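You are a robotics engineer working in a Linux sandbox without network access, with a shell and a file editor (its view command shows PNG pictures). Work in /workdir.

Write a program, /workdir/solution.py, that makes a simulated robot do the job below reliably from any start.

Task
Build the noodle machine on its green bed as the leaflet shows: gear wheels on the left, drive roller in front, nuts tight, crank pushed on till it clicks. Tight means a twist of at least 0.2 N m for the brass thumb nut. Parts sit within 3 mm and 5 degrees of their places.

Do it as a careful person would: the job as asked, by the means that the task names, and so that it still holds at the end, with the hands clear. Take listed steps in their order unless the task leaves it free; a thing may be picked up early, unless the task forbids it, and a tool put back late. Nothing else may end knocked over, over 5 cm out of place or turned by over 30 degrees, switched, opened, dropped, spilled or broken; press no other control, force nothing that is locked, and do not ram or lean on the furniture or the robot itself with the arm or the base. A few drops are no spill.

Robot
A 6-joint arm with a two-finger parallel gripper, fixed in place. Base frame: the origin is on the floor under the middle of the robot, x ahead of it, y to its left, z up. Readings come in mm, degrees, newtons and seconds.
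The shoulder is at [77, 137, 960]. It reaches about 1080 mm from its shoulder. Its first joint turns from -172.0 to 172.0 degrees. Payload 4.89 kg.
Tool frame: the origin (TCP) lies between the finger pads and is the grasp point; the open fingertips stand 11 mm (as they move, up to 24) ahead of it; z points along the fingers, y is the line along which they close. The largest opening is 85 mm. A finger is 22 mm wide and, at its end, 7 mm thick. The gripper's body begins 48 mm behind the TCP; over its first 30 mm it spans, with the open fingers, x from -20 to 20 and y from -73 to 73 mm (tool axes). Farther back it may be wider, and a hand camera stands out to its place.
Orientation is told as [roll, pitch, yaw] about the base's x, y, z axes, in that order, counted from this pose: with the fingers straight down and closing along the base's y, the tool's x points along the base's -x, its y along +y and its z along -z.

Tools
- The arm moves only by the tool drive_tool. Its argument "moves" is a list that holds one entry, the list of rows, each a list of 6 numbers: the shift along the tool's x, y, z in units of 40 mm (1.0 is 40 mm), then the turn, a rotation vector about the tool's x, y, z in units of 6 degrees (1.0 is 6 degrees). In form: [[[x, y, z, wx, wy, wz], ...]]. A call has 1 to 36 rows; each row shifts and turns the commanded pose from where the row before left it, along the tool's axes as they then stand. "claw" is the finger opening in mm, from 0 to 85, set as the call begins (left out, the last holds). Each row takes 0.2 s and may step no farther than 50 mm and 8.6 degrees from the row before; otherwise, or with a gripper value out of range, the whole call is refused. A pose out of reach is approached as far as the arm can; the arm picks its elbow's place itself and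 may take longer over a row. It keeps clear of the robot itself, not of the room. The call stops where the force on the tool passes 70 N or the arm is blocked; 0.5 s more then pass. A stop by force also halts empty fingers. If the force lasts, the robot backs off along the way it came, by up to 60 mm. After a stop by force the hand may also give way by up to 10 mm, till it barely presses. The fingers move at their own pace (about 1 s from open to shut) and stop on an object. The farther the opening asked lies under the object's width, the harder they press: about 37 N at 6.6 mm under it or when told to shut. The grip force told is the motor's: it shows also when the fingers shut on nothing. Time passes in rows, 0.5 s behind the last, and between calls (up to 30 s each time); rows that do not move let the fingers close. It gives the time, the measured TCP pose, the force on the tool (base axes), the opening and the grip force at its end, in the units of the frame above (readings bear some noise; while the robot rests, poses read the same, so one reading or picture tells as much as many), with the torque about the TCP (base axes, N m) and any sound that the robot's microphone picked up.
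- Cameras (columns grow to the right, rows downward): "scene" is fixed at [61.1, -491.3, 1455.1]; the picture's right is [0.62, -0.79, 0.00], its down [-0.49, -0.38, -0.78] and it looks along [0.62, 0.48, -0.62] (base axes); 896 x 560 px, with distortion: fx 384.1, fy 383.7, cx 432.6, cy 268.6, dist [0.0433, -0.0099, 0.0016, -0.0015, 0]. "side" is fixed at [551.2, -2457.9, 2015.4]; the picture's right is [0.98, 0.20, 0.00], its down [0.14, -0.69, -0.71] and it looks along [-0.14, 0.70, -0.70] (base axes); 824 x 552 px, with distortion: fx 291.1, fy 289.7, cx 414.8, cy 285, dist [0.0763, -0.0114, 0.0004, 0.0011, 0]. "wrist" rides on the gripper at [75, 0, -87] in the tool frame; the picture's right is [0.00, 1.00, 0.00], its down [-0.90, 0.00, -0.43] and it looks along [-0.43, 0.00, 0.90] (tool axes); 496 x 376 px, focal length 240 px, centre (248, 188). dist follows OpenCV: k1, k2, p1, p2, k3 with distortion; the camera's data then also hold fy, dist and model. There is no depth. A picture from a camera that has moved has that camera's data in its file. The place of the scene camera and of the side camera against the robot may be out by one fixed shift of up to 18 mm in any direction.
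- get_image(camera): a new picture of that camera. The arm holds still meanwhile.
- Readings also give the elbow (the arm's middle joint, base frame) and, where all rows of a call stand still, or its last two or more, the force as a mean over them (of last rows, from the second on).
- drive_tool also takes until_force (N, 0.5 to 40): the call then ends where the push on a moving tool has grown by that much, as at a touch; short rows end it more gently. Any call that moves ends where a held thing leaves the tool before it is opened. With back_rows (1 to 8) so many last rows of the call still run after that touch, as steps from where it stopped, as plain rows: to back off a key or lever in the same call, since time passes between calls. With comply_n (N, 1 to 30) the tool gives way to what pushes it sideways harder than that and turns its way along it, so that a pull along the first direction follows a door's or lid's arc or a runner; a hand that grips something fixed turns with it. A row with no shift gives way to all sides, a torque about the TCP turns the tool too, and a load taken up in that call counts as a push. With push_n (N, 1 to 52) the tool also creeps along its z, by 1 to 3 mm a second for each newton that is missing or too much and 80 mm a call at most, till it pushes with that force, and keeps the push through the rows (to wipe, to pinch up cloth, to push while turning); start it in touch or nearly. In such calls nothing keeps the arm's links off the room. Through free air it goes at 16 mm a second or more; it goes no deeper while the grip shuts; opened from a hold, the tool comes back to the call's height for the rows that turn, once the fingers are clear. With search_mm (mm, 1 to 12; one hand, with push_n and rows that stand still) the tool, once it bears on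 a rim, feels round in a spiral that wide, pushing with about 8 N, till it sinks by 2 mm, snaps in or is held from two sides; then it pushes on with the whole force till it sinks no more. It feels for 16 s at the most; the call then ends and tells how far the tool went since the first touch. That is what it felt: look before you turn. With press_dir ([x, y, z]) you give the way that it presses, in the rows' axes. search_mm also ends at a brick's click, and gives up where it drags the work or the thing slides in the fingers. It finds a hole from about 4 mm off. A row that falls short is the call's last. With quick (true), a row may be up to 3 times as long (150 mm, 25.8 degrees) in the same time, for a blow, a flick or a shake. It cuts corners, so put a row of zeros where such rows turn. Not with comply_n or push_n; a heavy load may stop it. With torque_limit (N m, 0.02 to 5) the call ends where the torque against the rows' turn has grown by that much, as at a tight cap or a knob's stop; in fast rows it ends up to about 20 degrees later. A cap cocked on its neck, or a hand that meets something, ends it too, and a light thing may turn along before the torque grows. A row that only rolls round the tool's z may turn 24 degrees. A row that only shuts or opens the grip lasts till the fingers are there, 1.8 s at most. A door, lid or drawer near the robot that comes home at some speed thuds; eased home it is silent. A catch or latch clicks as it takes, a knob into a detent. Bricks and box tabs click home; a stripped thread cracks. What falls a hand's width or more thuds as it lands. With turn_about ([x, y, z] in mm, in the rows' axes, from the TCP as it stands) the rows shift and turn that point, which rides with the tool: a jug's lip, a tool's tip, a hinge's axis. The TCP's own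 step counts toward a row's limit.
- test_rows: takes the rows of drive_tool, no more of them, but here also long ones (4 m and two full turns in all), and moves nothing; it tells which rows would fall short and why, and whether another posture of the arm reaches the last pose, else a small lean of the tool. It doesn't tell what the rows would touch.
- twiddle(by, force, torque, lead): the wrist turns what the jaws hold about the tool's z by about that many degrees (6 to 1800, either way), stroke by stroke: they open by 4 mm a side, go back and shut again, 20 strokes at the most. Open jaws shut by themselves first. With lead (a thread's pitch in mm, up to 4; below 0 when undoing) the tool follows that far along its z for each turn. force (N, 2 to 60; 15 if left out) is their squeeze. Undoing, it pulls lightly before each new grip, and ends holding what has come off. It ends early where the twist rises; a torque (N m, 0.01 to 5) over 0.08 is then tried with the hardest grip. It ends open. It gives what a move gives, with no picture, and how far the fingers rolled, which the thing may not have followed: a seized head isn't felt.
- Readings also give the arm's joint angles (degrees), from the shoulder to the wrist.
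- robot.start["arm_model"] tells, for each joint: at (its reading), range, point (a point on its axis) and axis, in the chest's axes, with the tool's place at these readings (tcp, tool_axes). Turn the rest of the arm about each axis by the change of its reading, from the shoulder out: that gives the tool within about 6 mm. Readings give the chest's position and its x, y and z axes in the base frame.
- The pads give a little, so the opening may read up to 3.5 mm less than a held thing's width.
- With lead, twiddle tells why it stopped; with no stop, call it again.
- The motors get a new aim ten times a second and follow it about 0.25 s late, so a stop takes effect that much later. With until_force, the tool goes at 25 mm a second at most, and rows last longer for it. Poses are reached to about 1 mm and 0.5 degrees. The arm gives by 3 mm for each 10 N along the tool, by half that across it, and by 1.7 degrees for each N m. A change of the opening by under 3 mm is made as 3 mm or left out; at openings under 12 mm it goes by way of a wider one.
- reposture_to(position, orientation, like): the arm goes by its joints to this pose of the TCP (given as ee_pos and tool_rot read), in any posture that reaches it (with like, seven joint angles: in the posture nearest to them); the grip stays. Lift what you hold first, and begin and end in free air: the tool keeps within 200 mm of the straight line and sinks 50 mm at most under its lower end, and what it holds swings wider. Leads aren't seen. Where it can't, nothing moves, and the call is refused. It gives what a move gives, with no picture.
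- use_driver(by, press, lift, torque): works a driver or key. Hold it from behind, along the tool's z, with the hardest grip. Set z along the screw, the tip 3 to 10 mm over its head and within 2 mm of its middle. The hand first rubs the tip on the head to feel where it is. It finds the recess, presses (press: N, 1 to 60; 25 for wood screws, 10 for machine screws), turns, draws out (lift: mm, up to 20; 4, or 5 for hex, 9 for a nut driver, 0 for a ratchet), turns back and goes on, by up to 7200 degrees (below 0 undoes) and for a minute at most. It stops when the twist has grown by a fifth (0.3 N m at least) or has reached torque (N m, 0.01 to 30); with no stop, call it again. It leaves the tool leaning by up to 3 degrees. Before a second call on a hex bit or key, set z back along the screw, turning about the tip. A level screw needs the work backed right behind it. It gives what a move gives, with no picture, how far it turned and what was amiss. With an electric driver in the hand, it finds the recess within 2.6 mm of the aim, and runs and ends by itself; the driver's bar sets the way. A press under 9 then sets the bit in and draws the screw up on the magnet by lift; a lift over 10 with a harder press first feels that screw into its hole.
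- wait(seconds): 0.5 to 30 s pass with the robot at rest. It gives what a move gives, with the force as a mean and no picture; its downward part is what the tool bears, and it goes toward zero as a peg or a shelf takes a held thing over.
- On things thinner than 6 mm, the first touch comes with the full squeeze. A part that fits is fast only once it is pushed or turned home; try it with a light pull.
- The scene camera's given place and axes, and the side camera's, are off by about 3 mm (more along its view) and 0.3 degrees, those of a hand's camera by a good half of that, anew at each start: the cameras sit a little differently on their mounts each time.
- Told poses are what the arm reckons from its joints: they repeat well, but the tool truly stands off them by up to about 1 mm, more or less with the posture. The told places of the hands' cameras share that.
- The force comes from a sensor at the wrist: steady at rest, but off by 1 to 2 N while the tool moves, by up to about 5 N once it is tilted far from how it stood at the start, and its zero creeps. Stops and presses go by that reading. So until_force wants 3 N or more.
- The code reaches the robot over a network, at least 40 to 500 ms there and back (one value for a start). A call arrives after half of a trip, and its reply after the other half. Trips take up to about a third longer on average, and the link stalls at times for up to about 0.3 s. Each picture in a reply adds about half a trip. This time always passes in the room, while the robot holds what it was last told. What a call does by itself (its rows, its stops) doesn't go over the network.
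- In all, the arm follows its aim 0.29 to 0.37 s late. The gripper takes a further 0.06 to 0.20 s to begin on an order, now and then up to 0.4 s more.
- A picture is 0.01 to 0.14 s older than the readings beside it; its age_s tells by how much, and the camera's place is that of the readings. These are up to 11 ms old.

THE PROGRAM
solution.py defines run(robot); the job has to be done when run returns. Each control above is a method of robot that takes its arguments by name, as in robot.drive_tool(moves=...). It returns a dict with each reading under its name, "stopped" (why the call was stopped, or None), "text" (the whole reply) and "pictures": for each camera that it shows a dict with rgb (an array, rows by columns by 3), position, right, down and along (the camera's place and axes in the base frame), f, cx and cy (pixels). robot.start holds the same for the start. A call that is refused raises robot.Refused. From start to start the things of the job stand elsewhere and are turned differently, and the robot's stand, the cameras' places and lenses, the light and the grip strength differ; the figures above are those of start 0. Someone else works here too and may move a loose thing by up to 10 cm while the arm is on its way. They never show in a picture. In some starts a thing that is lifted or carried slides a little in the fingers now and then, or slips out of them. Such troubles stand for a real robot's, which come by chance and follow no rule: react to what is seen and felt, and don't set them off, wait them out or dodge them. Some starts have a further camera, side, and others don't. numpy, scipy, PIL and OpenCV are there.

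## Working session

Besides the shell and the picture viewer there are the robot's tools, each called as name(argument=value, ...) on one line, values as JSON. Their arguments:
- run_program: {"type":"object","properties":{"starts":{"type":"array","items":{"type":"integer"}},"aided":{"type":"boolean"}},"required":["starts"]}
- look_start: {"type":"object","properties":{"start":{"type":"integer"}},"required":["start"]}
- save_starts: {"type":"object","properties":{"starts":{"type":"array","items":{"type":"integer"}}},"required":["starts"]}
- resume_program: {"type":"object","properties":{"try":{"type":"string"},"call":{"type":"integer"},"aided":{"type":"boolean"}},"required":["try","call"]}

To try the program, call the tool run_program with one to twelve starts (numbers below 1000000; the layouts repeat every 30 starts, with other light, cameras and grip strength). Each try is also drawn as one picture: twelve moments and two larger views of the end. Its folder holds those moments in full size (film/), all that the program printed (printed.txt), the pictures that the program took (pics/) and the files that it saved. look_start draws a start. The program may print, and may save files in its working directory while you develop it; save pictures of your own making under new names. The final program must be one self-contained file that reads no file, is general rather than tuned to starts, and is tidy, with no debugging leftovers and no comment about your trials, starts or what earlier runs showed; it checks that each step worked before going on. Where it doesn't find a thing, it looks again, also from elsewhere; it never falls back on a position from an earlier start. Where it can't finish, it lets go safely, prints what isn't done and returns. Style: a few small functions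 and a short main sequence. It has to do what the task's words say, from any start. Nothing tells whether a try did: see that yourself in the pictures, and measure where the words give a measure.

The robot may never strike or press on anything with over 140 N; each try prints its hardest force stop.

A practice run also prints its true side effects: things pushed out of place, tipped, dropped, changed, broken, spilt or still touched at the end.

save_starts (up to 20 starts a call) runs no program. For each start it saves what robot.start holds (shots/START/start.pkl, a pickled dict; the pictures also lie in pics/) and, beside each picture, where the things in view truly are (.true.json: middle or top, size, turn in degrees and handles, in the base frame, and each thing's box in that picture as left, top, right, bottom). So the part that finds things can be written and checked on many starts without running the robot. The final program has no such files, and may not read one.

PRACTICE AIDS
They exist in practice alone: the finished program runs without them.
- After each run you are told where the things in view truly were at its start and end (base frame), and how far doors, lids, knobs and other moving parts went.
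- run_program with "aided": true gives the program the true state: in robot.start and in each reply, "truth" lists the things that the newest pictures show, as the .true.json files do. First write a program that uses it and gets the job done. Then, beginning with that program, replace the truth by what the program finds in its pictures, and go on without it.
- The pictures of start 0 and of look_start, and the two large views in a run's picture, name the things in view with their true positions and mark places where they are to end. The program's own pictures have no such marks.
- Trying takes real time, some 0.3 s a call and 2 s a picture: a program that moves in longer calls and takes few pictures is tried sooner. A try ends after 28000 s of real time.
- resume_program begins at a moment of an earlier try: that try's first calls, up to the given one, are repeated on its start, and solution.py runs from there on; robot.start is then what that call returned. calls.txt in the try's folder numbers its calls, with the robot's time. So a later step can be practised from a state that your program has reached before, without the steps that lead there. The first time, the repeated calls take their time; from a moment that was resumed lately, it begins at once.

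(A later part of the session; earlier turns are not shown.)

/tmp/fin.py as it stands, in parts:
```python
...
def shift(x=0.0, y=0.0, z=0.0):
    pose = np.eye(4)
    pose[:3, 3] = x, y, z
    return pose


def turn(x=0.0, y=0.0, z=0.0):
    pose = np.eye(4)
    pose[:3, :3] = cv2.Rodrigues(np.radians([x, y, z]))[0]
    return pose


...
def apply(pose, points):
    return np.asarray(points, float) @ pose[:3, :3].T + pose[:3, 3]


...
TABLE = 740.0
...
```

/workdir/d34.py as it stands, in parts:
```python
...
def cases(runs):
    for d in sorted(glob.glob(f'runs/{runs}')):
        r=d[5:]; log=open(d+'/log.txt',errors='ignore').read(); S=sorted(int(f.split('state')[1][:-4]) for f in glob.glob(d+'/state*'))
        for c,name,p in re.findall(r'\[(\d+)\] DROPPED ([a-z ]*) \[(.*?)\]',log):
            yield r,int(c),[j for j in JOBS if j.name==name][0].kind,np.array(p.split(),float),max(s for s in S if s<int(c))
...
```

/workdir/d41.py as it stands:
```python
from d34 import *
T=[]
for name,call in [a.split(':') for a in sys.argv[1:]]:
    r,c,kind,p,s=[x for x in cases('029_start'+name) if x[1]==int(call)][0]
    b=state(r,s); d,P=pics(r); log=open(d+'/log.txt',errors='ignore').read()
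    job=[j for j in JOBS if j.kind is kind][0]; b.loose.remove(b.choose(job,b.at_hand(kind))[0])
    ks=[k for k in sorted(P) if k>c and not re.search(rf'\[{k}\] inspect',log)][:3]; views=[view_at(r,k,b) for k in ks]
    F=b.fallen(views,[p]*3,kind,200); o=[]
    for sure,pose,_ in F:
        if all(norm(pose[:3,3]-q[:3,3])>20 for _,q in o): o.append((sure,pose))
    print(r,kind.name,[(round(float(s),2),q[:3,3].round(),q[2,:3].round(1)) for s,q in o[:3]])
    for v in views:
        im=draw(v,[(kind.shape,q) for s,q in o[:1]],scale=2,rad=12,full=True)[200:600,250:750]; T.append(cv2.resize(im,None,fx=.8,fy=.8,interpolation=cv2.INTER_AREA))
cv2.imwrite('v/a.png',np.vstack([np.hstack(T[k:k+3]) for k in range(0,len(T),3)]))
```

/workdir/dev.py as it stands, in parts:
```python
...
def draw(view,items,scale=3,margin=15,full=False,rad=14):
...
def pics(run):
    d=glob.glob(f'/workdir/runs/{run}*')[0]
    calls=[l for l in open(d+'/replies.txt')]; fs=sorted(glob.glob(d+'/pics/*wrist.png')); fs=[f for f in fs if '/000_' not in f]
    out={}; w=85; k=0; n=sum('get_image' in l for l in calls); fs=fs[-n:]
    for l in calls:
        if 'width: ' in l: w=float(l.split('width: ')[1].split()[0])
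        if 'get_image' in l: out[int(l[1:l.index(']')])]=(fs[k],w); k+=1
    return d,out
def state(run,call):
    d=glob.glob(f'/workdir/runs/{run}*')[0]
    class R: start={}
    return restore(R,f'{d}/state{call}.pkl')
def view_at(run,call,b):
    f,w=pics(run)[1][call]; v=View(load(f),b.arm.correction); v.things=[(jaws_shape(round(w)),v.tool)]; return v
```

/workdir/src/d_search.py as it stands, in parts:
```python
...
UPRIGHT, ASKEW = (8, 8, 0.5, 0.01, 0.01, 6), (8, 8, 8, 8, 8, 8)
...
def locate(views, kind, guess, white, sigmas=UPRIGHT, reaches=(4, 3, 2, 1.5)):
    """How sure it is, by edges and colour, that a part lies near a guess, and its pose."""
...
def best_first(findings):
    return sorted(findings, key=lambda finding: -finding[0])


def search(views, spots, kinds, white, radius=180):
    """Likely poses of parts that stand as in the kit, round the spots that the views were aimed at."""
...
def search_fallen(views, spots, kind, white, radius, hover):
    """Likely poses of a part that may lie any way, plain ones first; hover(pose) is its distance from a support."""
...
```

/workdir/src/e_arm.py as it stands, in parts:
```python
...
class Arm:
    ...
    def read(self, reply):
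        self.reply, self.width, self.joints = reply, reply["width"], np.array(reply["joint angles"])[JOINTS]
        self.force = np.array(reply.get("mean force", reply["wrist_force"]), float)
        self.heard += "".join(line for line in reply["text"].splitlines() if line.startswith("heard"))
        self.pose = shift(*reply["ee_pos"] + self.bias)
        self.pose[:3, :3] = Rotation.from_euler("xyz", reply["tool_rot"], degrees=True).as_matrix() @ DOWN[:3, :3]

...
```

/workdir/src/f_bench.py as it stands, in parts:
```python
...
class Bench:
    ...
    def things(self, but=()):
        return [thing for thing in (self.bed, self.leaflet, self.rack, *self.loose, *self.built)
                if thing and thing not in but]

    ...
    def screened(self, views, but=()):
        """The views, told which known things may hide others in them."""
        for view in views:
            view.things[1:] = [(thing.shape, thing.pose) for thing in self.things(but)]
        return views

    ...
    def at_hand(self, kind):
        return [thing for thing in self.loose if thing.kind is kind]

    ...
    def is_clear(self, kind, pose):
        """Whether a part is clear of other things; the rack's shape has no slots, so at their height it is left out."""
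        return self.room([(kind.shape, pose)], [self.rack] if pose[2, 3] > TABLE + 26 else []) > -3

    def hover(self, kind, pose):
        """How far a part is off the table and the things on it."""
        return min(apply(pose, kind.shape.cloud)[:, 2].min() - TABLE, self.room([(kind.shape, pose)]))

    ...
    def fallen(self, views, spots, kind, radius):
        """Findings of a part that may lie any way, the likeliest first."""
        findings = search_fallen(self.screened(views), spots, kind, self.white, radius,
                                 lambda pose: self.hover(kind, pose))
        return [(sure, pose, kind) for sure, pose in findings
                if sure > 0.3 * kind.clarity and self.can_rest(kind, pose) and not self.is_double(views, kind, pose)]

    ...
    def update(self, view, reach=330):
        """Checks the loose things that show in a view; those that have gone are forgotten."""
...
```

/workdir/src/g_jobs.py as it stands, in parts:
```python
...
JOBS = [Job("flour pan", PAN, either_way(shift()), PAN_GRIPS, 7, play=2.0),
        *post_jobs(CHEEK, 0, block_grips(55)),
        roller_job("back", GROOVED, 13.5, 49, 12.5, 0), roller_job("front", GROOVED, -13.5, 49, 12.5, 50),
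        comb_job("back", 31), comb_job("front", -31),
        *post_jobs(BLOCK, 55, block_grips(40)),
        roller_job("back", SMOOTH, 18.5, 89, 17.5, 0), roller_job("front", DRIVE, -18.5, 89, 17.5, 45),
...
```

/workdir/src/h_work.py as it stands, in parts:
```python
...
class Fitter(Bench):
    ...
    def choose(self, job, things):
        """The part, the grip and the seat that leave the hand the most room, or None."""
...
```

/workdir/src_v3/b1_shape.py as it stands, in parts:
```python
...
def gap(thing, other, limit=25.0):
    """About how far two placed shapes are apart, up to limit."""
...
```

```bash
cd /workdir && cat src/e_arm.py src/b2_parts.py; cat d34.py
```

```text
# ---------------------------------------------------------------- the arm

JOINTS = [0, 1, 3, 4, 5, 6]
LINK = 56


class Kinematics:
    """The arm's joints, for telling ahead what is in reach and where the links go."""

    def __init__(self, start):
        model = start["arm_model"]
        self.home, self.axes = np.array(model["at"])[JOINTS], unit(np.array(model["axis"])[JOINTS])
        self.points = np.array(model["point"])[JOINTS] + start["chest position"]
        self.limits = np.array(model["range"])[JOINTS] + (5, -5)
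        self.limits[2, 0], self.limits[4] = 14, (25, 155)
        self.tool = shift(*np.add(model["tcp"], start["chest position"]))
        self.tool[:3, :3] = Rotation.from_matrix(np.transpose(model["tool_axes"])).as_matrix()

    def forward(self, joints):
        """The tool's pose, and a point and the axis of each joint."""
        pose, points, axes = np.eye(4), [], []
        for point, axis, angle in zip(self.points, self.axes, joints - self.home):
            points.append(apply(pose, point))
            axes.append(pose[:3, :3] @ axis)
            pose = pose @ shift(*point) @ turn(*axis * angle) @ shift(*-point)
        return pose @ self.tool, np.array(points), np.array(axes)

    def bearing(self, point):
        return heading(point[:2] - self.points[0, :2])

    def solve(self, pose):
        """The joint angles for a pose of the tool, or None if it is out of reach."""
        first = self.bearing(pose[:3, 3]) - 12
        joints = np.array([first, 20, 90, 110, 90, (first - heading(-pose[:3, 0]) + 180) % 360 - 180])
        for _ in range(25):
            now, points, axes = self.forward(joints)
            error = (between(now, pose).reshape(2, 3) @ now[:3, :3].T).ravel()
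            if norm(error) < 0.01:
                joints[5] = (joints[5] + 180) % 360 - 180
                return joints if np.all((joints > self.limits[:, 0]) & (joints < self.limits[:, 1])) else None
            slopes = np.r_[np.radians(np.cross(axes, now[:3, 3] - points)).T, axes.T]
            step = np.linalg.lstsq(slopes, error, rcond=None)[0]
            joints = joints + step * min(1, 25 / np.abs(step).max())
        return None

    def links(self, joints):
        """Points along the forearm and the wrist; the links are up to LINK thick round them."""
        tool, points, _ = self.forward(joints)
        chain = [*points[2:], apply(tool, (0, 0, -190))]
        return np.vstack([np.linspace(a, b, 16) for a, b in zip(chain, chain[1:])])


def waypoints(start, goal, step):
    """Poses on the straight way between two poses, each within one row's reach of the last."""
    way = between(start, goal)
    count = int(max(norm(way[:3]) / step, norm(way[3:]) / 7.5)) + 1
    return [start @ nudge(way * (index + 1) / count) for index in range(count)]


class Arm:
    """Moves the tool to poses, and keeps track of the pose that it was last told."""

    def __init__(self, robot):
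        self.robot, self.kinematics = robot, Kinematics(robot.start)
        self.correction, self.bias = np.eye(4), np.zeros(3)
        self.heard, self.grasp = "", 0.0
        self.read(robot.start)
        self.aim = self.pose

    def call(self, control, **arguments):
        try:
            return getattr(self.robot, control)(**arguments)
        except self.robot.Refused as refusal:
            raise Trouble(f"a call was refused ({refusal})") from refusal

    def read(self, reply):
        self.reply, self.width, self.joints = reply, reply["width"], np.array(reply["joint angles"])[JOINTS]
        self.force = np.array(reply.get("mean force", reply["wrist_force"]), float)
        self.heard += "".join(line for line in reply["text"].splitlines() if line.startswith("heard"))
        self.pose = shift(*reply["ee_pos"] + self.bias)
        self.pose[:3, :3] = Rotation.from_euler("xyz", reply["tool_rot"], degrees=True).as_matrix() @ DOWN[:3, :3]

    def drive(self, poses, still=2, **options):
        """Goes through the poses and rests; returns why it was stopped, if it was."""
        way = [self.aim, *poses]
        rows = [between(a, b) / (40, 40, 40, 6, 6, 6) for a, b in zip(way, poses)] + [np.zeros(6)] * still
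        for first in range(0, len(rows), 36):
            self.read(self.call("drive_tool", moves=[np.array(rows[first:first + 36]).tolist()], **options))
            if self.width < 0.6 * self.grasp:
                self.aim, self.grasp = self.pose, 0.0
                raise Trouble("a part has slipped out of the fingers")
            if self.reply["stopped"]:
                self.aim = self.pose
                return self.reply["stopped"]
        self.aim = way[-1]
        return None

    def follow(self, poses, **options):
        """Goes through poses in free air, where the reading also tells how far the arm sags."""
        stopped = self.drive(poses, **options)
        if stopped:
            raise Trouble(f"the arm was stopped: {stopped}")
        drift = between(self.aim, self.pose)
        if np.abs(drift / (1, 1, 1, 0.6, 0.6, 0.6)).max() > 1:
            self.aim = self.pose

    def move(self, goal, step=35.0, **options):
        self.follow(waypoints(self.aim, goal, step), **options)

    def align(self, goal, reach=0.0):
        """Moves to a pose as closely as the arm can, for a point that lies reach ahead of the TCP."""
        for _ in range(3):
            self.move(goal, 10)
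            error = between(goal @ shift(z=reach), self.pose @ shift(z=reach))
            if np.abs(error / (0.5, 0.5, 0.8, 0.45, 0.45, 0.45)).max() < 1:
                return
            self.aim = self.aim @ nudge(0.8 * between(self.aim, self.pose))

    def touch(self, goal, force, gentle=(0.0, 0.0)):
        """Moves straight towards a pose, the first and last gentle mm slowly; tells whether a push ended that."""
        start, way = self.aim, between(self.aim, goal)
        length = max(norm(way[:3]), 0.01)
        marks = [0.0]
        while marks[-1] < length:
            slow = marks[-1] < gentle[0] or marks[-1] + 4 > length - gentle[1]
            marks.append(min(length, marks[-1] + (1.3 if slow else 5)))
        if not self.drive([start @ nudge(way * mark / length) for mark in marks[1:]], until_force=force):
            return False
        self.aim = start @ nudge(way * np.clip(between(start, self.pose)[:3] @ way[:3] / length ** 2, 0, 1))
        return True

    def short_of(self, goal, way):
        """How far the tool is from a pose, along a way."""
        return (goal[:3, 3] - self.pose[:3, 3]) @ way

    def sink(self, goal, gentle, slack):
        """Touches on towards a pose, more firmly where it sticks; tells whether the tool came within slack."""
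        way, force = unit(goal[:3, 3] - self.aim[:3, 3]), 6
        for _ in range(6):
            before = self.short_of(goal, way)
            if not self.touch(goal, force, gentle) or self.short_of(goal, way) < slack:
                return True
            debug("touched", force, before, self.short_of(goal, way), self.force)
            if force > 10 and before - self.short_of(goal, way) < 1.5:
                break
            force = min(force + 3, 12)
        return False

    def press(self, way, force, **options):
        """Pushes along a way with a force."""
        self.drive([], still=6, push_n=force, press_dir=(way @ self.aim[:3, :3]).tolist(), **options)
        self.aim = self.pose

    def twiddle(self, **options):
        """Turns what is between the fingers; tells whether the twist rose to the torque."""
        self.read(self.call("twiddle", **options))
        self.aim = self.pose
        debug("twiddle", self.reply["text"].split("\n")[-3:])
        return "torque asked" in str(self.reply["stopped"])

    def claw(self, width):
        self.grasp = 0.0
        self.drive([], still=1, claw=width)

    def look(self):
        view = View(self.call("get_image", camera="wrist")["pictures"]["wrist"], self.correction)
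        view.things = [(jaws_shape(round(self.width)), view.tool)]
        change = 0.5 * (view.tool[:3, 3] - self.pose[:3, 3])
        self.bias = self.bias + change
        self.aim, self.pose = shift(*change) @ self.aim, shift(*change) @ self.pose
        return view


# ---------------------------------------------------------------- the kit

TABLE = 740.0
POST_X, POST_Y, POST_TOP = 66.0, 46.0, 123.0
CORNERS = list(itertools.product((-1, 1), repeat=2))
SHEET = shift(z=5.8) @ turn(x=60)


def bed_shape():
    shape = Shape()
    shape.box(span(99.9), span(81.9), (-12, -2))
    for i, j in CORNERS:
        x, y = i * POST_X, j * POST_Y
        shape.rod((x, y, 0), (x, y, POST_TOP - 1.5), 3.75, rims=())
        shape.ring((x, y, POST_TOP - 0.2), EZ, 3.0)
        shape.ring((i * 89, j * 70, 3.4), EZ, 5.25)
    for y in span(73.9):
        shape.box(span(39), span(2.5, y), (-2, 7), edges=False)
    return shape


def leaflet_shape():
    """The leaning sheet with its frame and its dark last panel, and the stand behind it."""
    shape = Shape()
    shape.loop(apply(SHEET, rectangle((67.4, 150.8), (11, 79.2), 0)))
    for x in span(202):
        shape.line(*apply(SHEET, [(x, 0, 0), (x, 150, 0)]))
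    shape.solid(apply(SHEET, np.r_[rectangle(span(211), (-6, 302), 0), rectangle(span(211), (-6, 302), -6)]))
    shape.solid(np.r_[rectangle(span(211), (10, 170), 0), rectangle(span(130), (130, 170), 200)])
    return shape


def rack_shape():
    shape, slots = Shape(), [y for _, y, _ in RACK_SLOTS]
    shape.box(span(73.3), span(127.8), (0, 6), edges=False)
    for side in (-1, 1):
        shape.box(span(7.3, side * 66), span(127.8), (6, 43.6), edges=False)
        for x, (a, b) in itertools.product(span(7.3, side * 66), zip(slots, slots[1:])):
            shape.line((x, a + 8, 43.6), (x, b - 8, 43.6))
        for y in span(127.8):
            shape.line((side * 59, y, 43.6), (side * 73, y, 43.6))
    return shape


def slotted_shape(height, slots):
    """A cheek or bearing block; slots lists the middle and half width of each slot."""
    shape, floor = Shape(), height - 11
    shape.box(span(59.8), span(9.85), (0, floor), edges=False)
    shape.loop(rectangle(span(59.8), span(9.85), 0))
    xs = [-59.8] + [x for middle, half in slots for x in span(half, middle)] + [59.8]
    for a, b in zip(xs[::2], xs[1::2]):
        shape.box((a, b), span(9.85), (floor - 1, height), edges=False)
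    for y in span(9.85):
        profile = [(x, y, z) for x, zs in zip(xs, itertools.cycle([(floor, height), (height, floor)])) for z in zs]
        profile[0], profile[-1] = (-59.8, y, 0), (59.8, y, 0)
        for a, b in zip(profile, profile[1:]):
            shape.line(a, b)
    for side in (-1, 1):
        shape.line((side * 59.8, -9.85, height), (side * 59.8, 9.85, height))
        for z in (0, height):
            shape.ring((side * POST_Y, 0, z), EZ, 4.55)
    return shape


def bar_shape():
    shape = Shape()
    shape.box(span(59.8), span(9.85), (0, 13.7))
    shape.rod((0, 0, 14), (0, 0, 23), 4, rims=())
    shape.ring((0, 0, 25), EZ, 2.5)
    for x, z in itertools.product(span(POST_Y), (0, 13.7)):
        shape.ring((x, 0, z), EZ, 4.55)
    return shape


def nut_shape():
    shape = Shape()
    shape.rod((0, 0, 5.4), (0, 0, 16), 12.75)
    shape.rod((0, 0, 0), (0, 0, 5.4), 8, rims=(0,))
    for z in (0, 16):
        shape.ring((0, 0, z), EZ, 3.9)
    return shape


def pan_shape():
    shape = Shape(gleaming=True)
    shape.box(span(52), span(67.6), (0, 2), edges=False)
    for side in (-1, 1):
        x, y = side * 52.7, side * 68.2
        shape.box(span(0.6, x), span(68), (0, 20), edges=False)
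        shape.box(span(52), span(0.6, y), (0, 20), edges=False)
        shape.rod((x, -60, 20.7), (x, 60, 20.7), 1.1, rims=())
        shape.rod((-45, y, 20.7), (45, y, 20.7), 1.1, rims=())
    return shape


def roller_shape(radius, shaft_end):
    shape = Shape()
    shape.rod((-54.5, 0, 0), (54.5, 0, 0), radius)
    shape.rod((54.5, 0, 0), (shaft_end, 0, 0), 5, rims=(1,))
    shape.rod((-78.5, 0, 0), (-54.5, 0, 0), 5, rims=())
    shape.rod((-88.5, 0, 0), (-78.5, 0, 0), radius + 1.5)
    return shape


def comb_shape():
    shape = Shape()
    shape.box(span(75.8), span(2.95), (0, 10.5))
    shape.box(span(53.5), span(2), (-18.5, 1), edges=False)
    return shape


def hopper_shape():
    shape = Shape()
    foot, rim = rectangle(span(53.8), span(11.8), 0), rectangle(span(53.8), span(27.5), 39.8)
    shape.prism(foot, rim)
    shape.loop(rectangle(span(50.8), span(24.5), 39.8))
    for side in (-1, 1):
        shape.box(span(11.5, side * 65.3), span(11.9), (0, 4))
        shape.ring((side * POST_X, 0, 4), EZ, 4.45)
    return shape


def crank_shape():
    """The bore opens at the origin and runs along x; the arm points along y."""
    shape = Shape()
    shape.rod((0, 0, 0), (25.8, 0, 0), 10.8)
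    shape.ring((0, 0, 0), EX, 5.1)
    shape.box((18.2, 25.8), (9, 69.5), span(5.5))
    shape.rod((32, 64.3, 0), (66, 64.3, 0), 10.5, rims=())
    shape.rod((66, 64.3, 0), (72.2, 64.3, 0), 7, rims=(1,), sides=False)
    return shape


def fingertip(width):
    """How far the fingertips stand ahead of the TCP."""
    return 24 - 13 * (min(max(width, 0), 85) / 85) ** 2.6


@functools.lru_cache(maxsize=None)
def jaws_shape(width):
    shape, half, tip = Shape(), max(width, 0) / 2, fingertip(width)
    knuckle = -62 - 25 * (width / 85) ** 2
    sections = [(11, [(half, tip), (half + 7, tip), (half + 7, tip - 38), (half, tip - 38)]),
                (8, [(half + 7, tip - 8), (half + 13, tip - 20), (half + 13, tip - 38), (half + 7, tip - 38)]),
                (19, [(half + 1, tip - 38), (half + 14, tip - 38), (half + 32, tip - 48),
                      (64 + width / 9, knuckle + 4), (64 + width / 9, knuckle - 10), (30, -95), (6, -77)])]
    for side, (depth, corners) in itertools.product((-1, 1), sections):
        shape.solid([(x, side * y, z) for x in span(depth) for y, z in corners])
    shape.box(span(18), span(30), (-90, -48), edges=False)
    return shape


def pads_shape():
    """The clear edges of the wide open fingers, by which the camera's mount is checked."""
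    shape = Shape()
    for y in span(42.55):
        shape.line((10, y, 11), (-10, y, 11))
        shape.line((-10, y, 11), (-10, y, -19))
        shape.line((9.6, y, 11), (9.6, y * 1.17, 11))
    return shape


def wrist_shape():
    shape = Shape()
    shape.rod((0, 0, -190), (0, 0, -85), 42)
    shape.box((-57, -37), span(22), (-128, -78))
    shape.box((62, 100), span(15), (-118, -80))
    shape.box((37, 70), span(6), (-130, -100))
    return shape


class Kind:
    """A sort of part: its shape, its colour, and the ways that it can lie.

    The spots are points that show its colour. The colour is a range of log(red / green),
    log(blue / green) and log brightness, against the table's. The first of the rests is the way
    that it lies in the kit, and each of them is farther from that than the one before. After a
    turn about z by period it looks the same (0: any turn). A part that may turn freely in the
    machine has an axis. The clarity says how well its edges show.
    """

    def __init__(self, name, count, shape, spots, colour, rests, period=180, axis=None, clarity=1.0):
        self.name, self.count, self.shape, self.period, self.axis = name, count, shape, period, axis
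        self.spots, self.colour, self.rests = np.array(spots, float), np.array(colour).T, rests
        self.ways = [rest @ turn(z=spin) for rest in rests for spin in range(0, 360, 180 if period else 30)]
        self.clarity = clarity


def row_of(half, z, y=0.0, x=0.0):
    return [(x + along, y, z) for along in np.linspace(-half, half, 8)]


def block_rests(height):
    return [shift(), shift(z=60) @ turn(y=90), shift(z=10) @ turn(x=90), shift(z=height) @ turn(x=180)]


def roller_kind(name, count, radius, shaft_end, colour):
    return Kind(name, count, roller_shape(radius, shaft_end), row_of(45, 0), colour,
                [shift(z=40), shift(z=radius + 1)], 360, 0, 0.8)


STEEL = [(-0.06, 0.14), (-0.14, 0.1), (-1.6, 0.8)]
BED = Kind("green bed", 1, bed_shape(), row_of(80, 0, -60) + row_of(80, 0, 60),
           [(-0.9, -0.08), (-0.5, -0.03), (-1.8, 0.1)], [shift(z=14)])
LEAFLET = Kind("leaflet", 1, leaflet_shape(), apply(SHEET, row_of(60, 0, 5, 110)),
               [(-0.1, 0.3), (-0.3, 0.1), (-1.4, 0.6)], [shift()], 360)
PAN = Kind("flour pan", 1, pan_shape(), row_of(35, 2, -30) + row_of(35, 2, 30), STEEL, [shift()])
CHEEK = Kind("side cheek", 2, slotted_shape(55, [(-31, 3.6), (-13.5, 5.5), (13.5, 5.5), (31, 3.6)]),
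             row_of(52, 42), [(0.25, 1.8), (-0.3, 0.15), (-2.0, 0.3)], block_rests(55))
GROOVED = roller_kind("grooved roller", 2, 12.5, 78.5, [(0.08, 0.6), (-1.5, -0.3), (-1.8, 0.5)])
COMB = Kind("noodle comb", 2, comb_shape(), row_of(65, 9), [(-1.0, -0.06), (0.14, 1.0), (-1.8, 0.3)],
            [shift(z=37.3), shift(z=43.6), shift(z=3) @ turn(x=90)])
BLOCK = Kind("bearing block", 2, slotted_shape(40, [(-18.5, 5.5), (18.5, 5.5)]),
             row_of(36, 30), [(0.0, 0.2), (-0.4, -0.04), (-1.0, 0.7)], block_rests(40))
SMOOTH = roller_kind("short smooth roller", 1, 17.5, 78.5, STEEL)
DRIVE = roller_kind("long drive roller", 1, 17.5, 95.5, STEEL)
BAR = Kind("top bar", 2, bar_shape(), row_of(36, 12), [(-0.1, 0.12), (-0.1, 0.14), (-3.0, -0.1)],
           block_rests(14)[:3])
NUT = Kind("brass thumb nut", 4, nut_shape(), circle(np.array([0, 0, 12]), EZ, 8.5, 8),
           [(0.0, 0.5), (-1.5, 0.0), (-1.8, 0.8)],
           [shift(), shift(z=12.5) @ turn(x=90), shift(z=16) @ turn(x=180)], 0, 2)
HOPPER = Kind("dough hopper", 1, hopper_shape(), row_of(40, 30), STEEL,
              [shift(), shift(z=11.1) @ turn(x=68.5), shift(z=40) @ turn(x=180)])
CRANK = Kind("crank", 1, crank_shape(), row_of(14, 0, 64.3, 49), [(0.15, 1.0), (-0.8, -0.05), (-2.0, 0.3)],
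             [shift(z=11), shift(z=11) @ turn(x=180)], 360, 0)
RACK_SLOTS = [(COMB, -112, 37.3), (COMB, -80, 37.3), (GROOVED, -40.9, 40), (GROOVED, 4.1, 40),
              (DRIVE, 54.2, 40), (SMOOTH, 107.2, 40)]
RACK = Kind("rack", 1, rack_shape(), row_of(0, 43, 30, 66) + row_of(0, 43, -60, -66),
            [(0.05, 0.6), (-0.9, -0.1), (-1.5, 0.6)], [shift()], 360)
WRIST = wrist_shape()
KIT = [PAN, CHEEK, GROOVED, COMB, BLOCK, SMOOTH, DRIVE, BAR, NUT, HOPPER, CRANK]

from dev import *
import re,dev
dev.debug=lambda *a:None
def cases(runs):
    for d in sorted(glob.glob(f'runs/{runs}')):
        r=d[5:]; log=open(d+'/log.txt',errors='ignore').read(); S=sorted(int(f.split('state')[1][:-4]) for f in glob.glob(d+'/state*'))
        for c,name,p in re.findall(r'\[(\d+)\] DROPPED ([a-z ]*) \[(.*?)\]',log):
            yield r,int(c),[j for j in JOBS if j.name==name][0].kind,np.array(p.split(),float),max(s for s in S if s<int(c))
def setup(r,c,kind,s):
    b=state(r,s); d,P=pics(r); job=[j for j in JOBS if j.kind is kind][-1 if kind is DRIVE else 0]
    t=b.choose(job,b.at_hand(kind))[0]; b.loose.remove(t)
    ks=sorted(x for x in P if x>c)[:2]; views=[view_at(r,k,b) for k in ks]
    for v in views: b.update(v,450)
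    return b,b.screened(views)
if __name__=='__main__':
  T=[]
  for r,c,kind,p,s in cases('026_*'):
    if sys.argv[1:] and kind.name.split()[-1] not in sys.argv[1:]: continue
    try: b,views=setup(r,c,kind,s)
    except Exception as e: print(r,c,'ERR',e); continue
    t0=time.time(); F=search_fallen(views,[p,p],kind,b.white); o=[]
    for sure,pose,_ in F:
        if all(norm(pose[:3,3]-q[:3,3])>8 for _,q in o): o.append((sure,pose))
        if len(o)>2: break
    print(r[4:],c,kind.name,round(time.time()-t0),[(round(float(s),2),round(float(b.room([(kind.shape,q)])))) for s,q in o],o and o[0][1][:3,3],o and o[0][1][2,:3],flush=True)
    if o:
        im=draw(views[0],[(kind.shape,o[0][1])],scale=2,margin=25,rad=12); im=im[:300,:380]; im=np.pad(im,((0,300-im.shape[0]),(0,380-im.shape[1]),(0,0))); cv2.putText(im,f'{r[9:]} {c} {o[0][0]:.2f}',(5,18),0,0.6,(0,255,255),2); T.append(im)
  while len(T)%5: T.append(T[0]*0)
  cv2.imwrite('v/a.png',np.vstack([np.hstack(T[k:k+5]) for k in range(0,len(T),5)]))
```

```bash
cd /workdir && cat > d42.py <<'E'
from d34 import *
import dev
for name,call in [a.split(':') for a in sys.argv[1:]]:
    r,c,kind,p,s=[x for x in cases('029_start'+name) if x[1]==int(call)][0]
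    b=state(r,s); d,P=pics(r); log=open(d+'/log.txt',errors='ignore').read()
    job=[j for j in JOBS if j.kind is kind][0]; b.loose.remove(b.choose(job,b.at_hand(kind))[0])
    ks=[k for k in sorted(P) if k>c and not re.search(rf'\[{k}\] inspect',log)][:3]; views=[view_at(r,k,b) for k in ks]
    F=search_fallen(b.screened(views),[p]*3,kind,b.white,200,lambda q:b.hover(kind,q)); o=[]
    print(r,kind.name,ks,p, 'bed',b.bed.pose[:3,3].round())
    for sure,q in F[:10]:
        print('  ',round(float(sure),2),apply(inv(b.bed.pose),q[:3,3]).round(),q[2,:3].round(2),'hover',round(float(b.hover(kind,q)),1),'clear',b.is_clear(kind,q),[(t.kind.name,round(float(gap((kind.shape,q),(t.shape,t.pose))),1)) for t in b.things() if gap((kind.shape,q),(t.shape,t.pose))<0], 'table',round(float(apply(q,kind.shape.cloud)[:,2].min()-TABLE),1))
E
time python3 d42.py 77:81 75:83 73:250; cat src/b1_shape.py | sed -n 1,200p
```

```text
029_start77 grooved roller [87, 89, 91] [ 600.68 -146.19  855.35] bed [ 591. -137.  753.]
   0.41 [-2. 18. 27.] [-0. -0.  1.] hover -9.8 clear False [('green bed', -2.9), ('flour pan', -3.4), ('side cheek', -9.8), ('side cheek', -9.7)] table 26.0
   0.38 [-6. 16. 27.] [-0.22  0.01  0.98] hover -7.9 clear False [('flour pan', -0.4), ('side cheek', -7.9), ('side cheek', -7.5)] table 15.7
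   0.38 [-24.   8.  27.] [-0. -0.  1.] hover -9.5 clear False [('flour pan', -6.8), ('side cheek', -9.5)] table 26.0
   0.38 [-3. 25. 10.] [0.05 0.01 1.  ] hover -9.4 clear False [('green bed', -4.9), ('flour pan', -3.8), ('side cheek', -9.4), ('side cheek', -8.9)] table 4.3
   0.38 [-9.  2. 27.] [0. 0. 1.] hover -9.7 clear False [('green bed', -5.0), ('flour pan', -7.1), ('side cheek', -9.7), ('side cheek', -9.6)] table 26.0
   0.37 [-6. 18. 22.] [-0.17  0.01  0.98] hover -9.0 clear False [('flour pan', -2.6), ('side cheek', -9.0), ('side cheek', -9.0)] table 13.3
   0.36 [-6. 16. 28.] [-0.22  0.01  0.98] hover -7.4 clear False [('green bed', -0.1), ('flour pan', -0.5), ('side cheek', -6.6), ('side cheek', -7.4)] table 16.4
   0.35 [-180.   35.   27.] [-0.  0.  1.] hover -7.3 clear False [('rack', -7.3), ('noodle comb', -2.2), ('noodle comb', -4.3), ('grooved roller', -5.5), ('long drive roller', -3.5)] table 26.0
   0.35 [-4. 23. 11.] [-0.    0.31  0.95] hover -9.2 clear False [('flour pan', -4.3), ('side cheek', -9.2), ('side cheek', -9.0)] table 11.0
   0.35 [-180.   59.   27.] [-0. -0.  1.] hover -6.9 clear False [('rack', -6.9), ('noodle comb', -4.6), ('grooved roller', -6.7), ('long drive roller', -5.9)] table 26.0
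029_start75 grooved roller [89, 91, 93] [ 563.59 -253.39  904.49] bed [ 554. -243.  753.]
   0.38 [-22. -19.  38.] [ 0.36 -0.02  0.93] hover -11.3 clear False [('green bed', -4.7), ('flour pan', -3.9), ('side cheek', -11.3), ('side cheek', -8.9)] table 6.0
   0.37 [-156.   38.   27.] [-0.  0.  1.] hover -10.8 clear False [('rack', -9.6), ('noodle comb', -3.1), ('noodle comb', -10.8), ('grooved roller', -3.0)] table 26.0
   0.35 [-147.   58.   27.] [-0. -0.  1.] hover -4.3 clear False [('rack', -2.3), ('noodle comb', -4.3), ('grooved roller', -3.7), ('long drive roller', -2.9)] table 26.0
   0.33 [-154.   66.   83.] [-0.35 -0.01  0.94] hover 3.4 clear True [] table 63.5
   0.33 [-17. -25.  27.] [ 0. -0.  1.] hover -9.6 clear False [('flour pan', -6.6), ('side cheek', -9.4), ('side cheek', -9.6)] table 26.0
   0.32 [-146.   65.   90.] [-0.37 -0.01  0.93] hover -0.7 clear True [('green bed', -0.7)] table 68.8
   0.3 [-145.   35.   27.] [-0.  0.  1.] hover -1.6 clear True [('rack', -1.2), ('noodle comb', -0.6), ('noodle comb', -1.6)] table 26.0
   0.29 [-12. -18.  27.] [ 0. -0.  1.] hover -9.7 clear False [('flour pan', -6.6), ('side cheek', -9.7), ('side cheek', -9.3)] table 26.0
   0.29 [-13. -24.  35.] [-0.19 -0.01  0.98] hover -11.3 clear False [('flour pan', -4.6), ('side cheek', -11.3), ('side cheek', -7.8)] table 25.0
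   0.29 [-223.   74.   27.] [-0.  0.  1.] hover -8.4 clear False [('rack', -7.6), ('grooved roller', -8.4)] table 26.0
029_start73 short smooth roller [257, 259, 261] [541.49 404.7  909.04] bed [465. 321. 752.]
   0.61 [ 2. 49. 29.] [ 0. -0.  1.] hover -9.0 clear False [('green bed', -4.3), ('flour pan', -5.5), ('side cheek', -9.0), ('side cheek', -9.0), ('noodle comb', -0.9)] table 21.7
   0.6 [ 2. 49. 28.] [-0.  0.  1.] hover -9.0 clear False [('green bed', -3.9), ('flour pan', -5.5), ('side cheek', -8.9), ('side cheek', -9.0), ('noodle comb', -0.9)] table 21.2
   0.58 [ 5. 48. 19.] [0.   0.31 0.95] hover -8.8 clear False [('green bed', -4.0), ('flour pan', -7.9), ('side cheek', -8.8), ('side cheek', -8.5), ('noodle comb', -0.0)] table 12.0
   0.58 [ 5. 48. 19.] [0.   0.31 0.95] hover -8.8 clear False [('green bed', -3.9), ('flour pan', -7.9), ('side cheek', -8.8), ('side cheek', -8.5), ('noodle comb', -0.0)] table 12.0
   0.57 [ 5. 49. 23.] [-0.18  0.01  0.98] hover -8.6 clear False [('green bed', -4.3), ('flour pan', -7.0), ('side cheek', -8.6), ('side cheek', -8.3), ('noodle comb', -1.4)] table 8.6
   0.56 [ 3. 50. 31.] [-0.18  0.01  0.98] hover -9.8 clear False [('green bed', -4.5), ('flour pan', -3.4), ('side cheek', -9.8), ('side cheek', -6.8), ('noodle comb', -0.6)] table 16.4
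   0.56 [ 3. 50. 31.] [-0.18  0.01  0.98] hover -9.8 clear False [('green bed', -4.4), ('flour pan', -3.4), ('side cheek', -9.8), ('side cheek', -6.8), ('noodle comb', -0.6)] table 16.4
   0.56 [ 3. 50. 31.] [-0.18  0.02  0.98] hover -9.7 clear False [('green bed', -4.3), ('flour pan', -3.4), ('side cheek', -9.7), ('side cheek', -6.8), ('noodle comb', -0.6)] table 16.3
   0.55 [ 3. 50. 31.] [-0.18  0.02  0.98] hover -9.7 clear False [('green bed', -4.3), ('flour pan', -3.4), ('side cheek', -9.7), ('side cheek', -6.8), ('noodle comb', -0.6)] table 16.2
   0.55 [ 3. 49. 31.] [-0.18  0.    0.98] hover -9.8 clear False [('green bed', -4.6), ('flour pan', -3.4), ('side cheek', -9.8), ('side cheek', -6.7), ('noodle comb', -0.6)] table 16.6

# ---------------------------------------------------------------- shapes

def circle(centre, axis, radius, count):
    u = unit(np.cross(axis, EY if abs(axis[1]) < 0.9 else EX))
    angles = np.arange(count)[:, None] * 2 * np.pi / count
    return centre + radius * (np.cos(angles) * u + np.sin(angles) * np.cross(axis, u))


class Shape:
    """The edges that a thing shows and the convex solids that it is made of.

    A gleaming shape is a vessel that shows by the bright rods of its rim, where their walls are seen from inside.
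    """

    def __init__(self, gleaming=False):
        self.gleaming = gleaming
        self.points, self.tangents = np.zeros((0, 3)), np.zeros((0, 3))
        self.rods, self.hulls, self.cloud = [], [], np.zeros((0, 3))
        self.middle, self.radius = np.zeros(3), 0.0

    def line(self, a, b):
        a, b = np.array(a, float), np.array(b, float)
        count = max(1, int(norm(b - a) / 2.5 + 0.43))
        along = (np.arange(count)[:, None] + 1) / (count + 1)
        self.points = np.r_[self.points, a + along * (b - a)]
        self.tangents = np.r_[self.tangents, np.tile(unit(b - a), (count, 1))]

    def loop(self, corners):
        for a, b in zip(corners, np.roll(corners, -1, axis=0)):
            self.line(a, b)

    def ring(self, centre, axis, radius):
        points = circle(np.array(centre, float), axis, radius, max(20, 4 * int(radius * 0.77)))
        self.points = np.r_[self.points, points]
        self.tangents = np.r_[self.tangents, unit(np.cross(axis, points - centre))]

    def solid(self, corners):
        hull = ConvexHull(corners)
        self.hulls.append(np.unique(hull.equations.round(4), axis=0))
        pairs = {tuple(sorted(pair)) for face in hull.simplices for pair in itertools.combinations(face, 2)}
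        cloud = np.vstack([np.linspace(a, b, int(norm(b - a) / 5) + 2) for a, b in hull.points[list(pairs)]])
        self.cloud = np.r_[self.cloud, cloud[np.unique((cloud / 3).round(), axis=0, return_index=True)[1]]]
        self.middle = (self.cloud.min(axis=0) + self.cloud.max(axis=0)) / 2
        self.radius = norm(self.cloud - self.middle, axis=1).max()

    def prism(self, lower, upper, edges=True):
        self.solid(np.r_[lower, upper])
        if edges:
            self.loop(lower)
            self.loop(upper)
            for a, b in zip(lower, upper):
                self.line(a, b)

    def box(self, xs, ys, zs, edges=True):
        self.prism(rectangle(xs, ys, zs[0]), rectangle(xs, ys, zs[1]), edges)

    def rod(self, a, b, radius, rims=(0, 1), sides=True):
        ends = np.array([a, b], float)
        axis = unit(ends[1] - ends[0])
        self.solid(np.vstack([circle(end, axis, radius, 12) for end in ends]))
        for index in rims:
            self.ring(ends[index], axis, radius)
        if sides:
            self.rods.append((*ends, radius))

    def edges(self, eye, every=False):
        """Edge points and their directions, with the outlines of rods as seen from eye; every: dull ones too."""
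        points, tangents = [self.points], [self.tangents]
        for a, b, radius in self.rods:
            axis = unit(b - a)
            across = eye - a - (eye - a) @ axis * axis
            near = radius / max(norm(across), radius)
            count = max(1, int(norm(b - a) / 2.5 + 0.43))
            middle = a + (np.arange(count)[:, None] + 1) / (count + 1) * (b - a)
            dull = self.gleaming and unit(across) @ unit((a + b) * (1, 1, 0)) > -0.14
            for side in (-1, 1) if every or not dull else ():
                out = near * unit(across) + side * np.sqrt(1 - near ** 2) * np.cross(axis, unit(across))
                points.append(middle + radius * out)
                tangents.append(np.tile(-side * axis, (count, 1)))
        return np.vstack(points), np.vstack(tangents)

    def hides(self, points, eye, skin=0.4):
        """Which points lie behind the shape; a negative skin makes the shape thicker."""
        hidden = np.zeros(len(points), bool)
        if not np.any(norm(np.cross(unit(points - eye), self.middle - eye), axis=1) < self.radius):
            return hidden
        for planes in self.hulls:
            start = points @ planes[:, :3].T + planes[:, 3] + skin
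            rate = (eye - points) @ planes[:, :3].T + 1e-9
            cross = -start / rate
            enter = np.where(rate < 0, cross, 0).max(axis=1).clip(min=0)
            hidden |= enter < np.where(rate > 0, cross, 1).min(axis=1).clip(max=1)
        return hidden

    def distance(self, points, limit=60.0):
        """About how near the nearest of the points comes to the shape (below 0: inside)."""
        near = np.all((points > self.cloud.min(axis=0) - limit) & (points < self.cloud.max(axis=0) + limit), axis=1)
        return min((points[near] @ planes[:, :3].T + planes[:, 3]).max(axis=1).min(initial=limit)
                   for planes in self.hulls)


def gap(thing, other, limit=25.0):
    """About how far two placed shapes are apart, up to limit."""
    (a, a_pose), (b, b_pose) = thing, other
    rel = inv(a_pose) @ b_pose
    if norm(apply(rel, b.middle) - a.middle) > a.radius + b.radius + limit:
        return limit
    return min(a.distance(apply(rel, b.cloud), limit), b.distance(apply(inv(rel), a.cloud), limit))


def rectangle(xs, ys, z):
    return np.array([(xs[0], ys[0], z), (xs[1], ys[0], z), (xs[1], ys[1], z), (xs[0], ys[1], z)], float)


def span(half, middle=0.0):
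    return middle - half, middle + half

real	1m4.645s
user	1m3.414s
sys	0m0.376s
```

```bash
cd /workdir && sed -i 's/for sure,q in F\[:10\]:/for sure,q in [f for f in F if b.hover(kind,f[1])>-6][:12]:/' d42.py && time python3 d42.py 73:250; grep -n -A25 'DROPPED back short' runs/029_start73/log.txt | cut -c1-200 | head -70
```

```text
029_start73 short smooth roller [257, 259, 261] [541.49 404.7  909.04] bed [465. 321. 752.]
   0.39 [-132.   73.    6.] [0. 0. 1.] hover -4.6 clear False [('rack', -4.6), ('long drive roller', -2.1)] table -0.6
   0.37 [-0. 51. 46.] [-0.  0.  1.] hover -5.5 clear False [('green bed', -2.9), ('side cheek', -5.5), ('side cheek', -5.1), ('noodle comb', -0.3)] table 39.0
   0.37 [-0. 51. 46.] [-0.01  0.    1.  ] hover -5.4 clear False [('green bed', -3.0), ('side cheek', -5.4), ('side cheek', -5.2), ('noodle comb', -0.4)] table 39.1
   0.35 [-1. 51. 46.] [-0.01 -0.31  0.95] hover -5.6 clear False [('green bed', -3.0), ('side cheek', -5.6), ('side cheek', -5.6), ('noodle comb', -0.0)] table 39.6
   0.34 [-1. 51. 46.] [-0.01  0.31  0.95] hover -6.0 clear False [('green bed', -3.0), ('side cheek', -5.6), ('side cheek', -6.0)] table 39.6
   0.34 [-0. 51. 46.] [-0.01 -0.31  0.95] hover -5.6 clear False [('green bed', -3.1), ('side cheek', -5.5), ('side cheek', -5.6)] table 39.6
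   0.34 [-1. 51. 46.] [-0.01  0.31  0.95] hover -6.0 clear False [('green bed', -3.0), ('side cheek', -5.6), ('side cheek', -6.0)] table 39.5
   0.33 [-132.   73.    4.] [0.02 0.   1.  ] hover -5.4 clear False [('rack', -5.4)] table -5.1
   0.31 [-132.   73.    3.] [0.02 0.31 0.95] hover -4.8 clear False [('rack', -4.8)] table -4.7
   0.3 [-132.   73.    4.] [ 0.02 -0.31  0.95] hover -5.0 clear False [('rack', -5.0)] table -4.6
   0.28 [-205.   96.   66.] [-0.12  0.    0.99] hover 2.9 clear True [] table 54.4
   0.26 [-204.   96.   66.] [-0.14  0.    0.99] hover 1.8 clear True [] table 52.9
238:[250] DROPPED back short smooth roller [541.49 404.7  909.04] 0.0 on bed
239-[250] TROUBLE back short smooth roller a part has slipped out of the fingers [541.63 404.73 924.81] 0.0
240-[252] machine 0.67 [ 0.04 -0.22 -0.07  0.    0.    0.14]
241-[252] inspect back short smooth roller 0.12 0.72 [1.76 2.26 0.04 0.   0.36 0.44]
242-[254] machine 0.56 [-0.15  0.24 -0.18 -0.   -0.   -0.01]
243-[254] inspect back short smooth roller 0.25 1.3 [ 0.22  5.19  0.17 -0.    1.39 -0.72]
244-[261] rack 0.67 [-2.85 -0.27 -0.04 -0.   -0.   -0.03]
245-[261]   see long drive roller 0.44 [-0.01  0.02  0.    0.01]
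246-[261] rack 0.7 [-0.01 -0.35  0.24 -0.    0.   -0.01]
247-[261] rack 0.68 [-0.28  0.13  0.31  0.    0.   -0.04]
248-[261]   see long drive roller 0.51 [-0.05 -0.    0.02 -0.04]
249-[261] found short smooth roller 0.33 [539.12 462.59 758.5 ] -3.8 [0. 0. 1.]
250-[261] found short smooth roller 0.33 [539.01 463.   758.63] -3.39 [-0. -0.  1.]
251-[261] found short smooth roller 0.34 [538.96 462.4  759.58] -3.62 [-0.01  0.    1.  ]
252-[261] found short smooth roller 0.28 [561.56 525.08 819.05] -93.56 [-0.1  0.   1. ]
253-[275] found short smooth roller 0.4 [538.31 449.11 753.8 ] -4.86 [-0.01  0.    1.  ]
254-[275] turn over short smooth roller [538.31 449.11 753.8 ] [-0.01  0.    1.  ] None
255-[275] TROUBLE back short smooth roller there is no free grip on the short smooth roller [575.35  67.16 979.4 ] 85.2
256-[281] rack 0.68 [ 0.18  0.15 -0.31 -0.   -0.    0.04]
257-[281]   see long drive roller 0.44 [-0.02  0.04 -0.    0.01]
258-[281] rack 0.76 [ 0.15 -0.03  0.08 -0.    0.    0.03]
259-[281] rack 0.72 [-0.13  0.25  0.21  0.    0.   -0.04]
260-[281]   see long drive roller 0.55 [-0.06  0.03  0.01 -0.09]
261-[281] found short smooth roller 0.35 [538.13 447.77 758.15] -5.5 [0. 0. 1.]
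262-[281] found short smooth roller 0.35 [538.31 448.41 758.42] -5.71 [0. 0. 1.]
263-[281] found short smooth roller 0.35 [539.18 447.68 758.43] -7.92 [0.05 0.31 0.95]
real	0m26.938s
user	0m26.378s
sys	0m0.267s
```

```bash
cd /workdir && python3 d41.py 73:250
```

```text
029_start73 short smooth roller [(0.28, array([562., 526., 818.]), array([-0.1,  0. ,  1. ]))]
```

```bash
cd /workdir && cat > d43.py <<'E'
from d34 import *
T=[]
for name,call in [a.split(':') for a in sys.argv[1:]]:
    r,c,kind,p,s=[x for x in cases('029_start'+name) if x[1]==int(call)][0]
    b=state(r,s); d,P=pics(r); log=open(d+'/log.txt',errors='ignore').read()
    job=[j for j in JOBS if j.kind is kind][0]; b.loose.remove(b.choose(job,b.at_hand(kind))[0])
    ks=[k for k in sorted(P) if k>c and not re.search(rf'\[{k}\] inspect',log)][:3]; views=[view_at(r,k,b) for k in ks]
    for v in views: b.update(v,450)
    b.screened(views); F=[]
    for x,y,z,yaw,pitch in itertools.product((-30,-15,0,15,30),range(-30,31,10),(30,40,50),(0,180),(-30,-20,20,30)):
        g=b.bed.pose@shift(x,y,z)@turn(z=yaw)@turn(y=pitch)
        if -5<b.hover(kind,g)<6: F.append(locate(views,kind,g,b.white,ASKEW,(6,4,2,1.5)))
    F=best_first(F); print(r,len(F))
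    for sure,q in F[:4]: print('  ',round(float(sure),2),apply(inv(b.bed.pose),q[:3,3]).round(),(inv(b.bed.pose)@q)[:3,0].round(2),'hover',round(float(b.hover(kind,q)),1))
    for v in views:
        im=draw(v,[(kind.shape,F[0][1])],scale=2,rad=12,full=True)[200:600,250:750]; T.append(cv2.resize(im,None,fx=.8,fy=.8,interpolation=cv2.INTER_AREA))
cv2.imwrite('v/a.png',np.vstack([np.hstack(T[k:k+3]) for k in range(0,len(T),3)]))
E
time python3 d43.py 77:81 75:83
```

```text
029_start77 80
   0.23 [-0. 19. 25.] [-0.86 -0.04 -0.51] hover -6.9
   0.16 [-2.  9. 34.] [-0.89 -0.   -0.46] hover -6.1
   0.14 [16. 19. 39.] [-0.87 -0.02 -0.48] hover -6.8
   0.13 [16. 10. 53.] [-0.93 -0.01 -0.36] hover -3.6
029_start75 84
   0.56 [-17. -22.  46.] [ 0.87 -0.01 -0.5 ] hover -1.1
   0.56 [-18. -22.  46.] [ 0.87 -0.01 -0.49] hover -1.2
   0.41 [-19. -19.  36.] [ 0.87 -0.   -0.49] hover -10.2
   0.34 [-32. -19.  43.] [-0.86  0.01  0.51] hover -10.0
real	0m17.194s
user	0m17.338s
sys	0m0.056s
```

View /workdir/v/a.png

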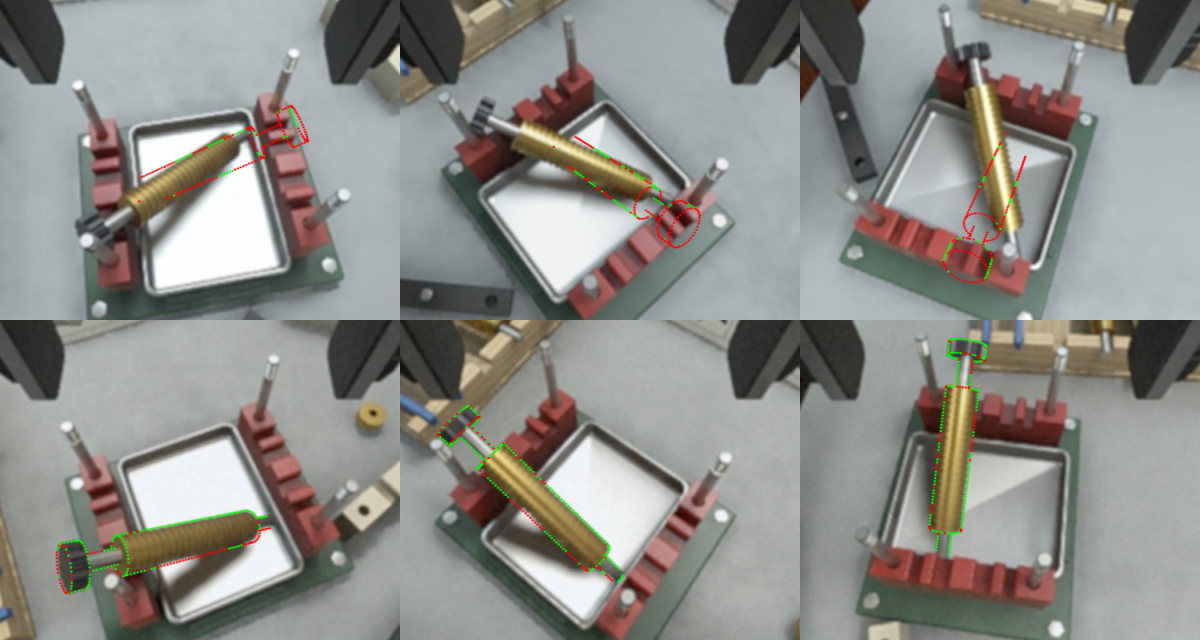

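```bash
cd /workdir && cp -r src src_v4 && cat > d44.py <<'E'
from d34 import *
T=[]
for r,c,kind,p,s in list(cases('029_*')):
    if sys.argv[1] not in ('all',) and int(r.split('start')[1])%2!=int(sys.argv[1]): continue
    try:
        b=state(r,s); d,P=pics(r); log=open(d+'/log.txt',errors='ignore').read()
        if 'TROUBLE' in log.split(f'[{s}] SAVED')[1].split(f'[{c}] DROPPED')[0]: continue
        name=re.search(rf'\[{c}\] DROPPED ([a-z ]*) \[',log).group(1)
        job=[j for j in JOBS if j.name==name][0]; b.loose.remove(b.choose(job,b.at_hand(kind))[0])
        ks=[k for k in sorted(P) if k>c and not re.search(rf'\[{k}\] inspect',log)][:3]; views=[view_at(r,k,b) for k in ks]
        for v in views: b.update(v,450)
        t0=time.time(); F=b.fallen(views,[p]*3,kind,200); o=[]
    except Exception as e: print(r,c,'ERR',repr(e)[:50]); continue
    for sure,pose,_ in F:
        if all(norm(pose[:3,3]-q[:3,3])>30 for _,q in o): o.append((sure,pose))
    print(r[9:],c,kind.name.split()[-1],round(time.time()-t0),*[f'{s:.2f}@{apply(inv(b.bed.pose),q[:3,3]).round().astype(int).tolist()}/{q[2,2]:.1f}'.replace(' ','') for s,q in o[:2]],flush=True)
E
(OMP_NUM_THREADS=1 python3 d44.py 0 > v/old0.txt 2>&1 &) ; OMP_NUM_THREADS=1 timeout 570 python3 d44.py 1 > v/old1.txt 2>&1; sleep 5; wc -l v/old?.txt; sed -n 1,12p dev.py
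```

```text
   9 v/old0.txt
  10 v/old1.txt
  19 total
import glob,os,pickle,json,sys,time
for _f in sorted(glob.glob('/workdir/src/*.py')): exec(compile(open(_f).read(),_f,'exec'))
from geo import load
from rect import pad
def draw(view,items,scale=3,margin=15,full=False,rad=14):
    im=cv2.resize((255*(view.rgb[:,:,::-1].clip(0,255)/255)**0.75).astype(np.uint8),None,fx=scale,fy=scale,interpolation=cv2.INTER_CUBIC)
    allp=[]
    for shape,pose in items:
        p,px,n=view.outline(shape,pose); o,c=view.find_edges(px,n,1.5); allp.append(px)
        for q,oo,cc in zip(px,o,c):
            cv2.circle(im,tuple(int(v) for v in ((q+0.5)*scale*16-8)),rad,(0,255,0) if cc>0.4 and abs(oo)<0.8 else (0,0,255),-1,cv2.LINE_AA,4)
    if not full and sum(map(len,allp)):
```

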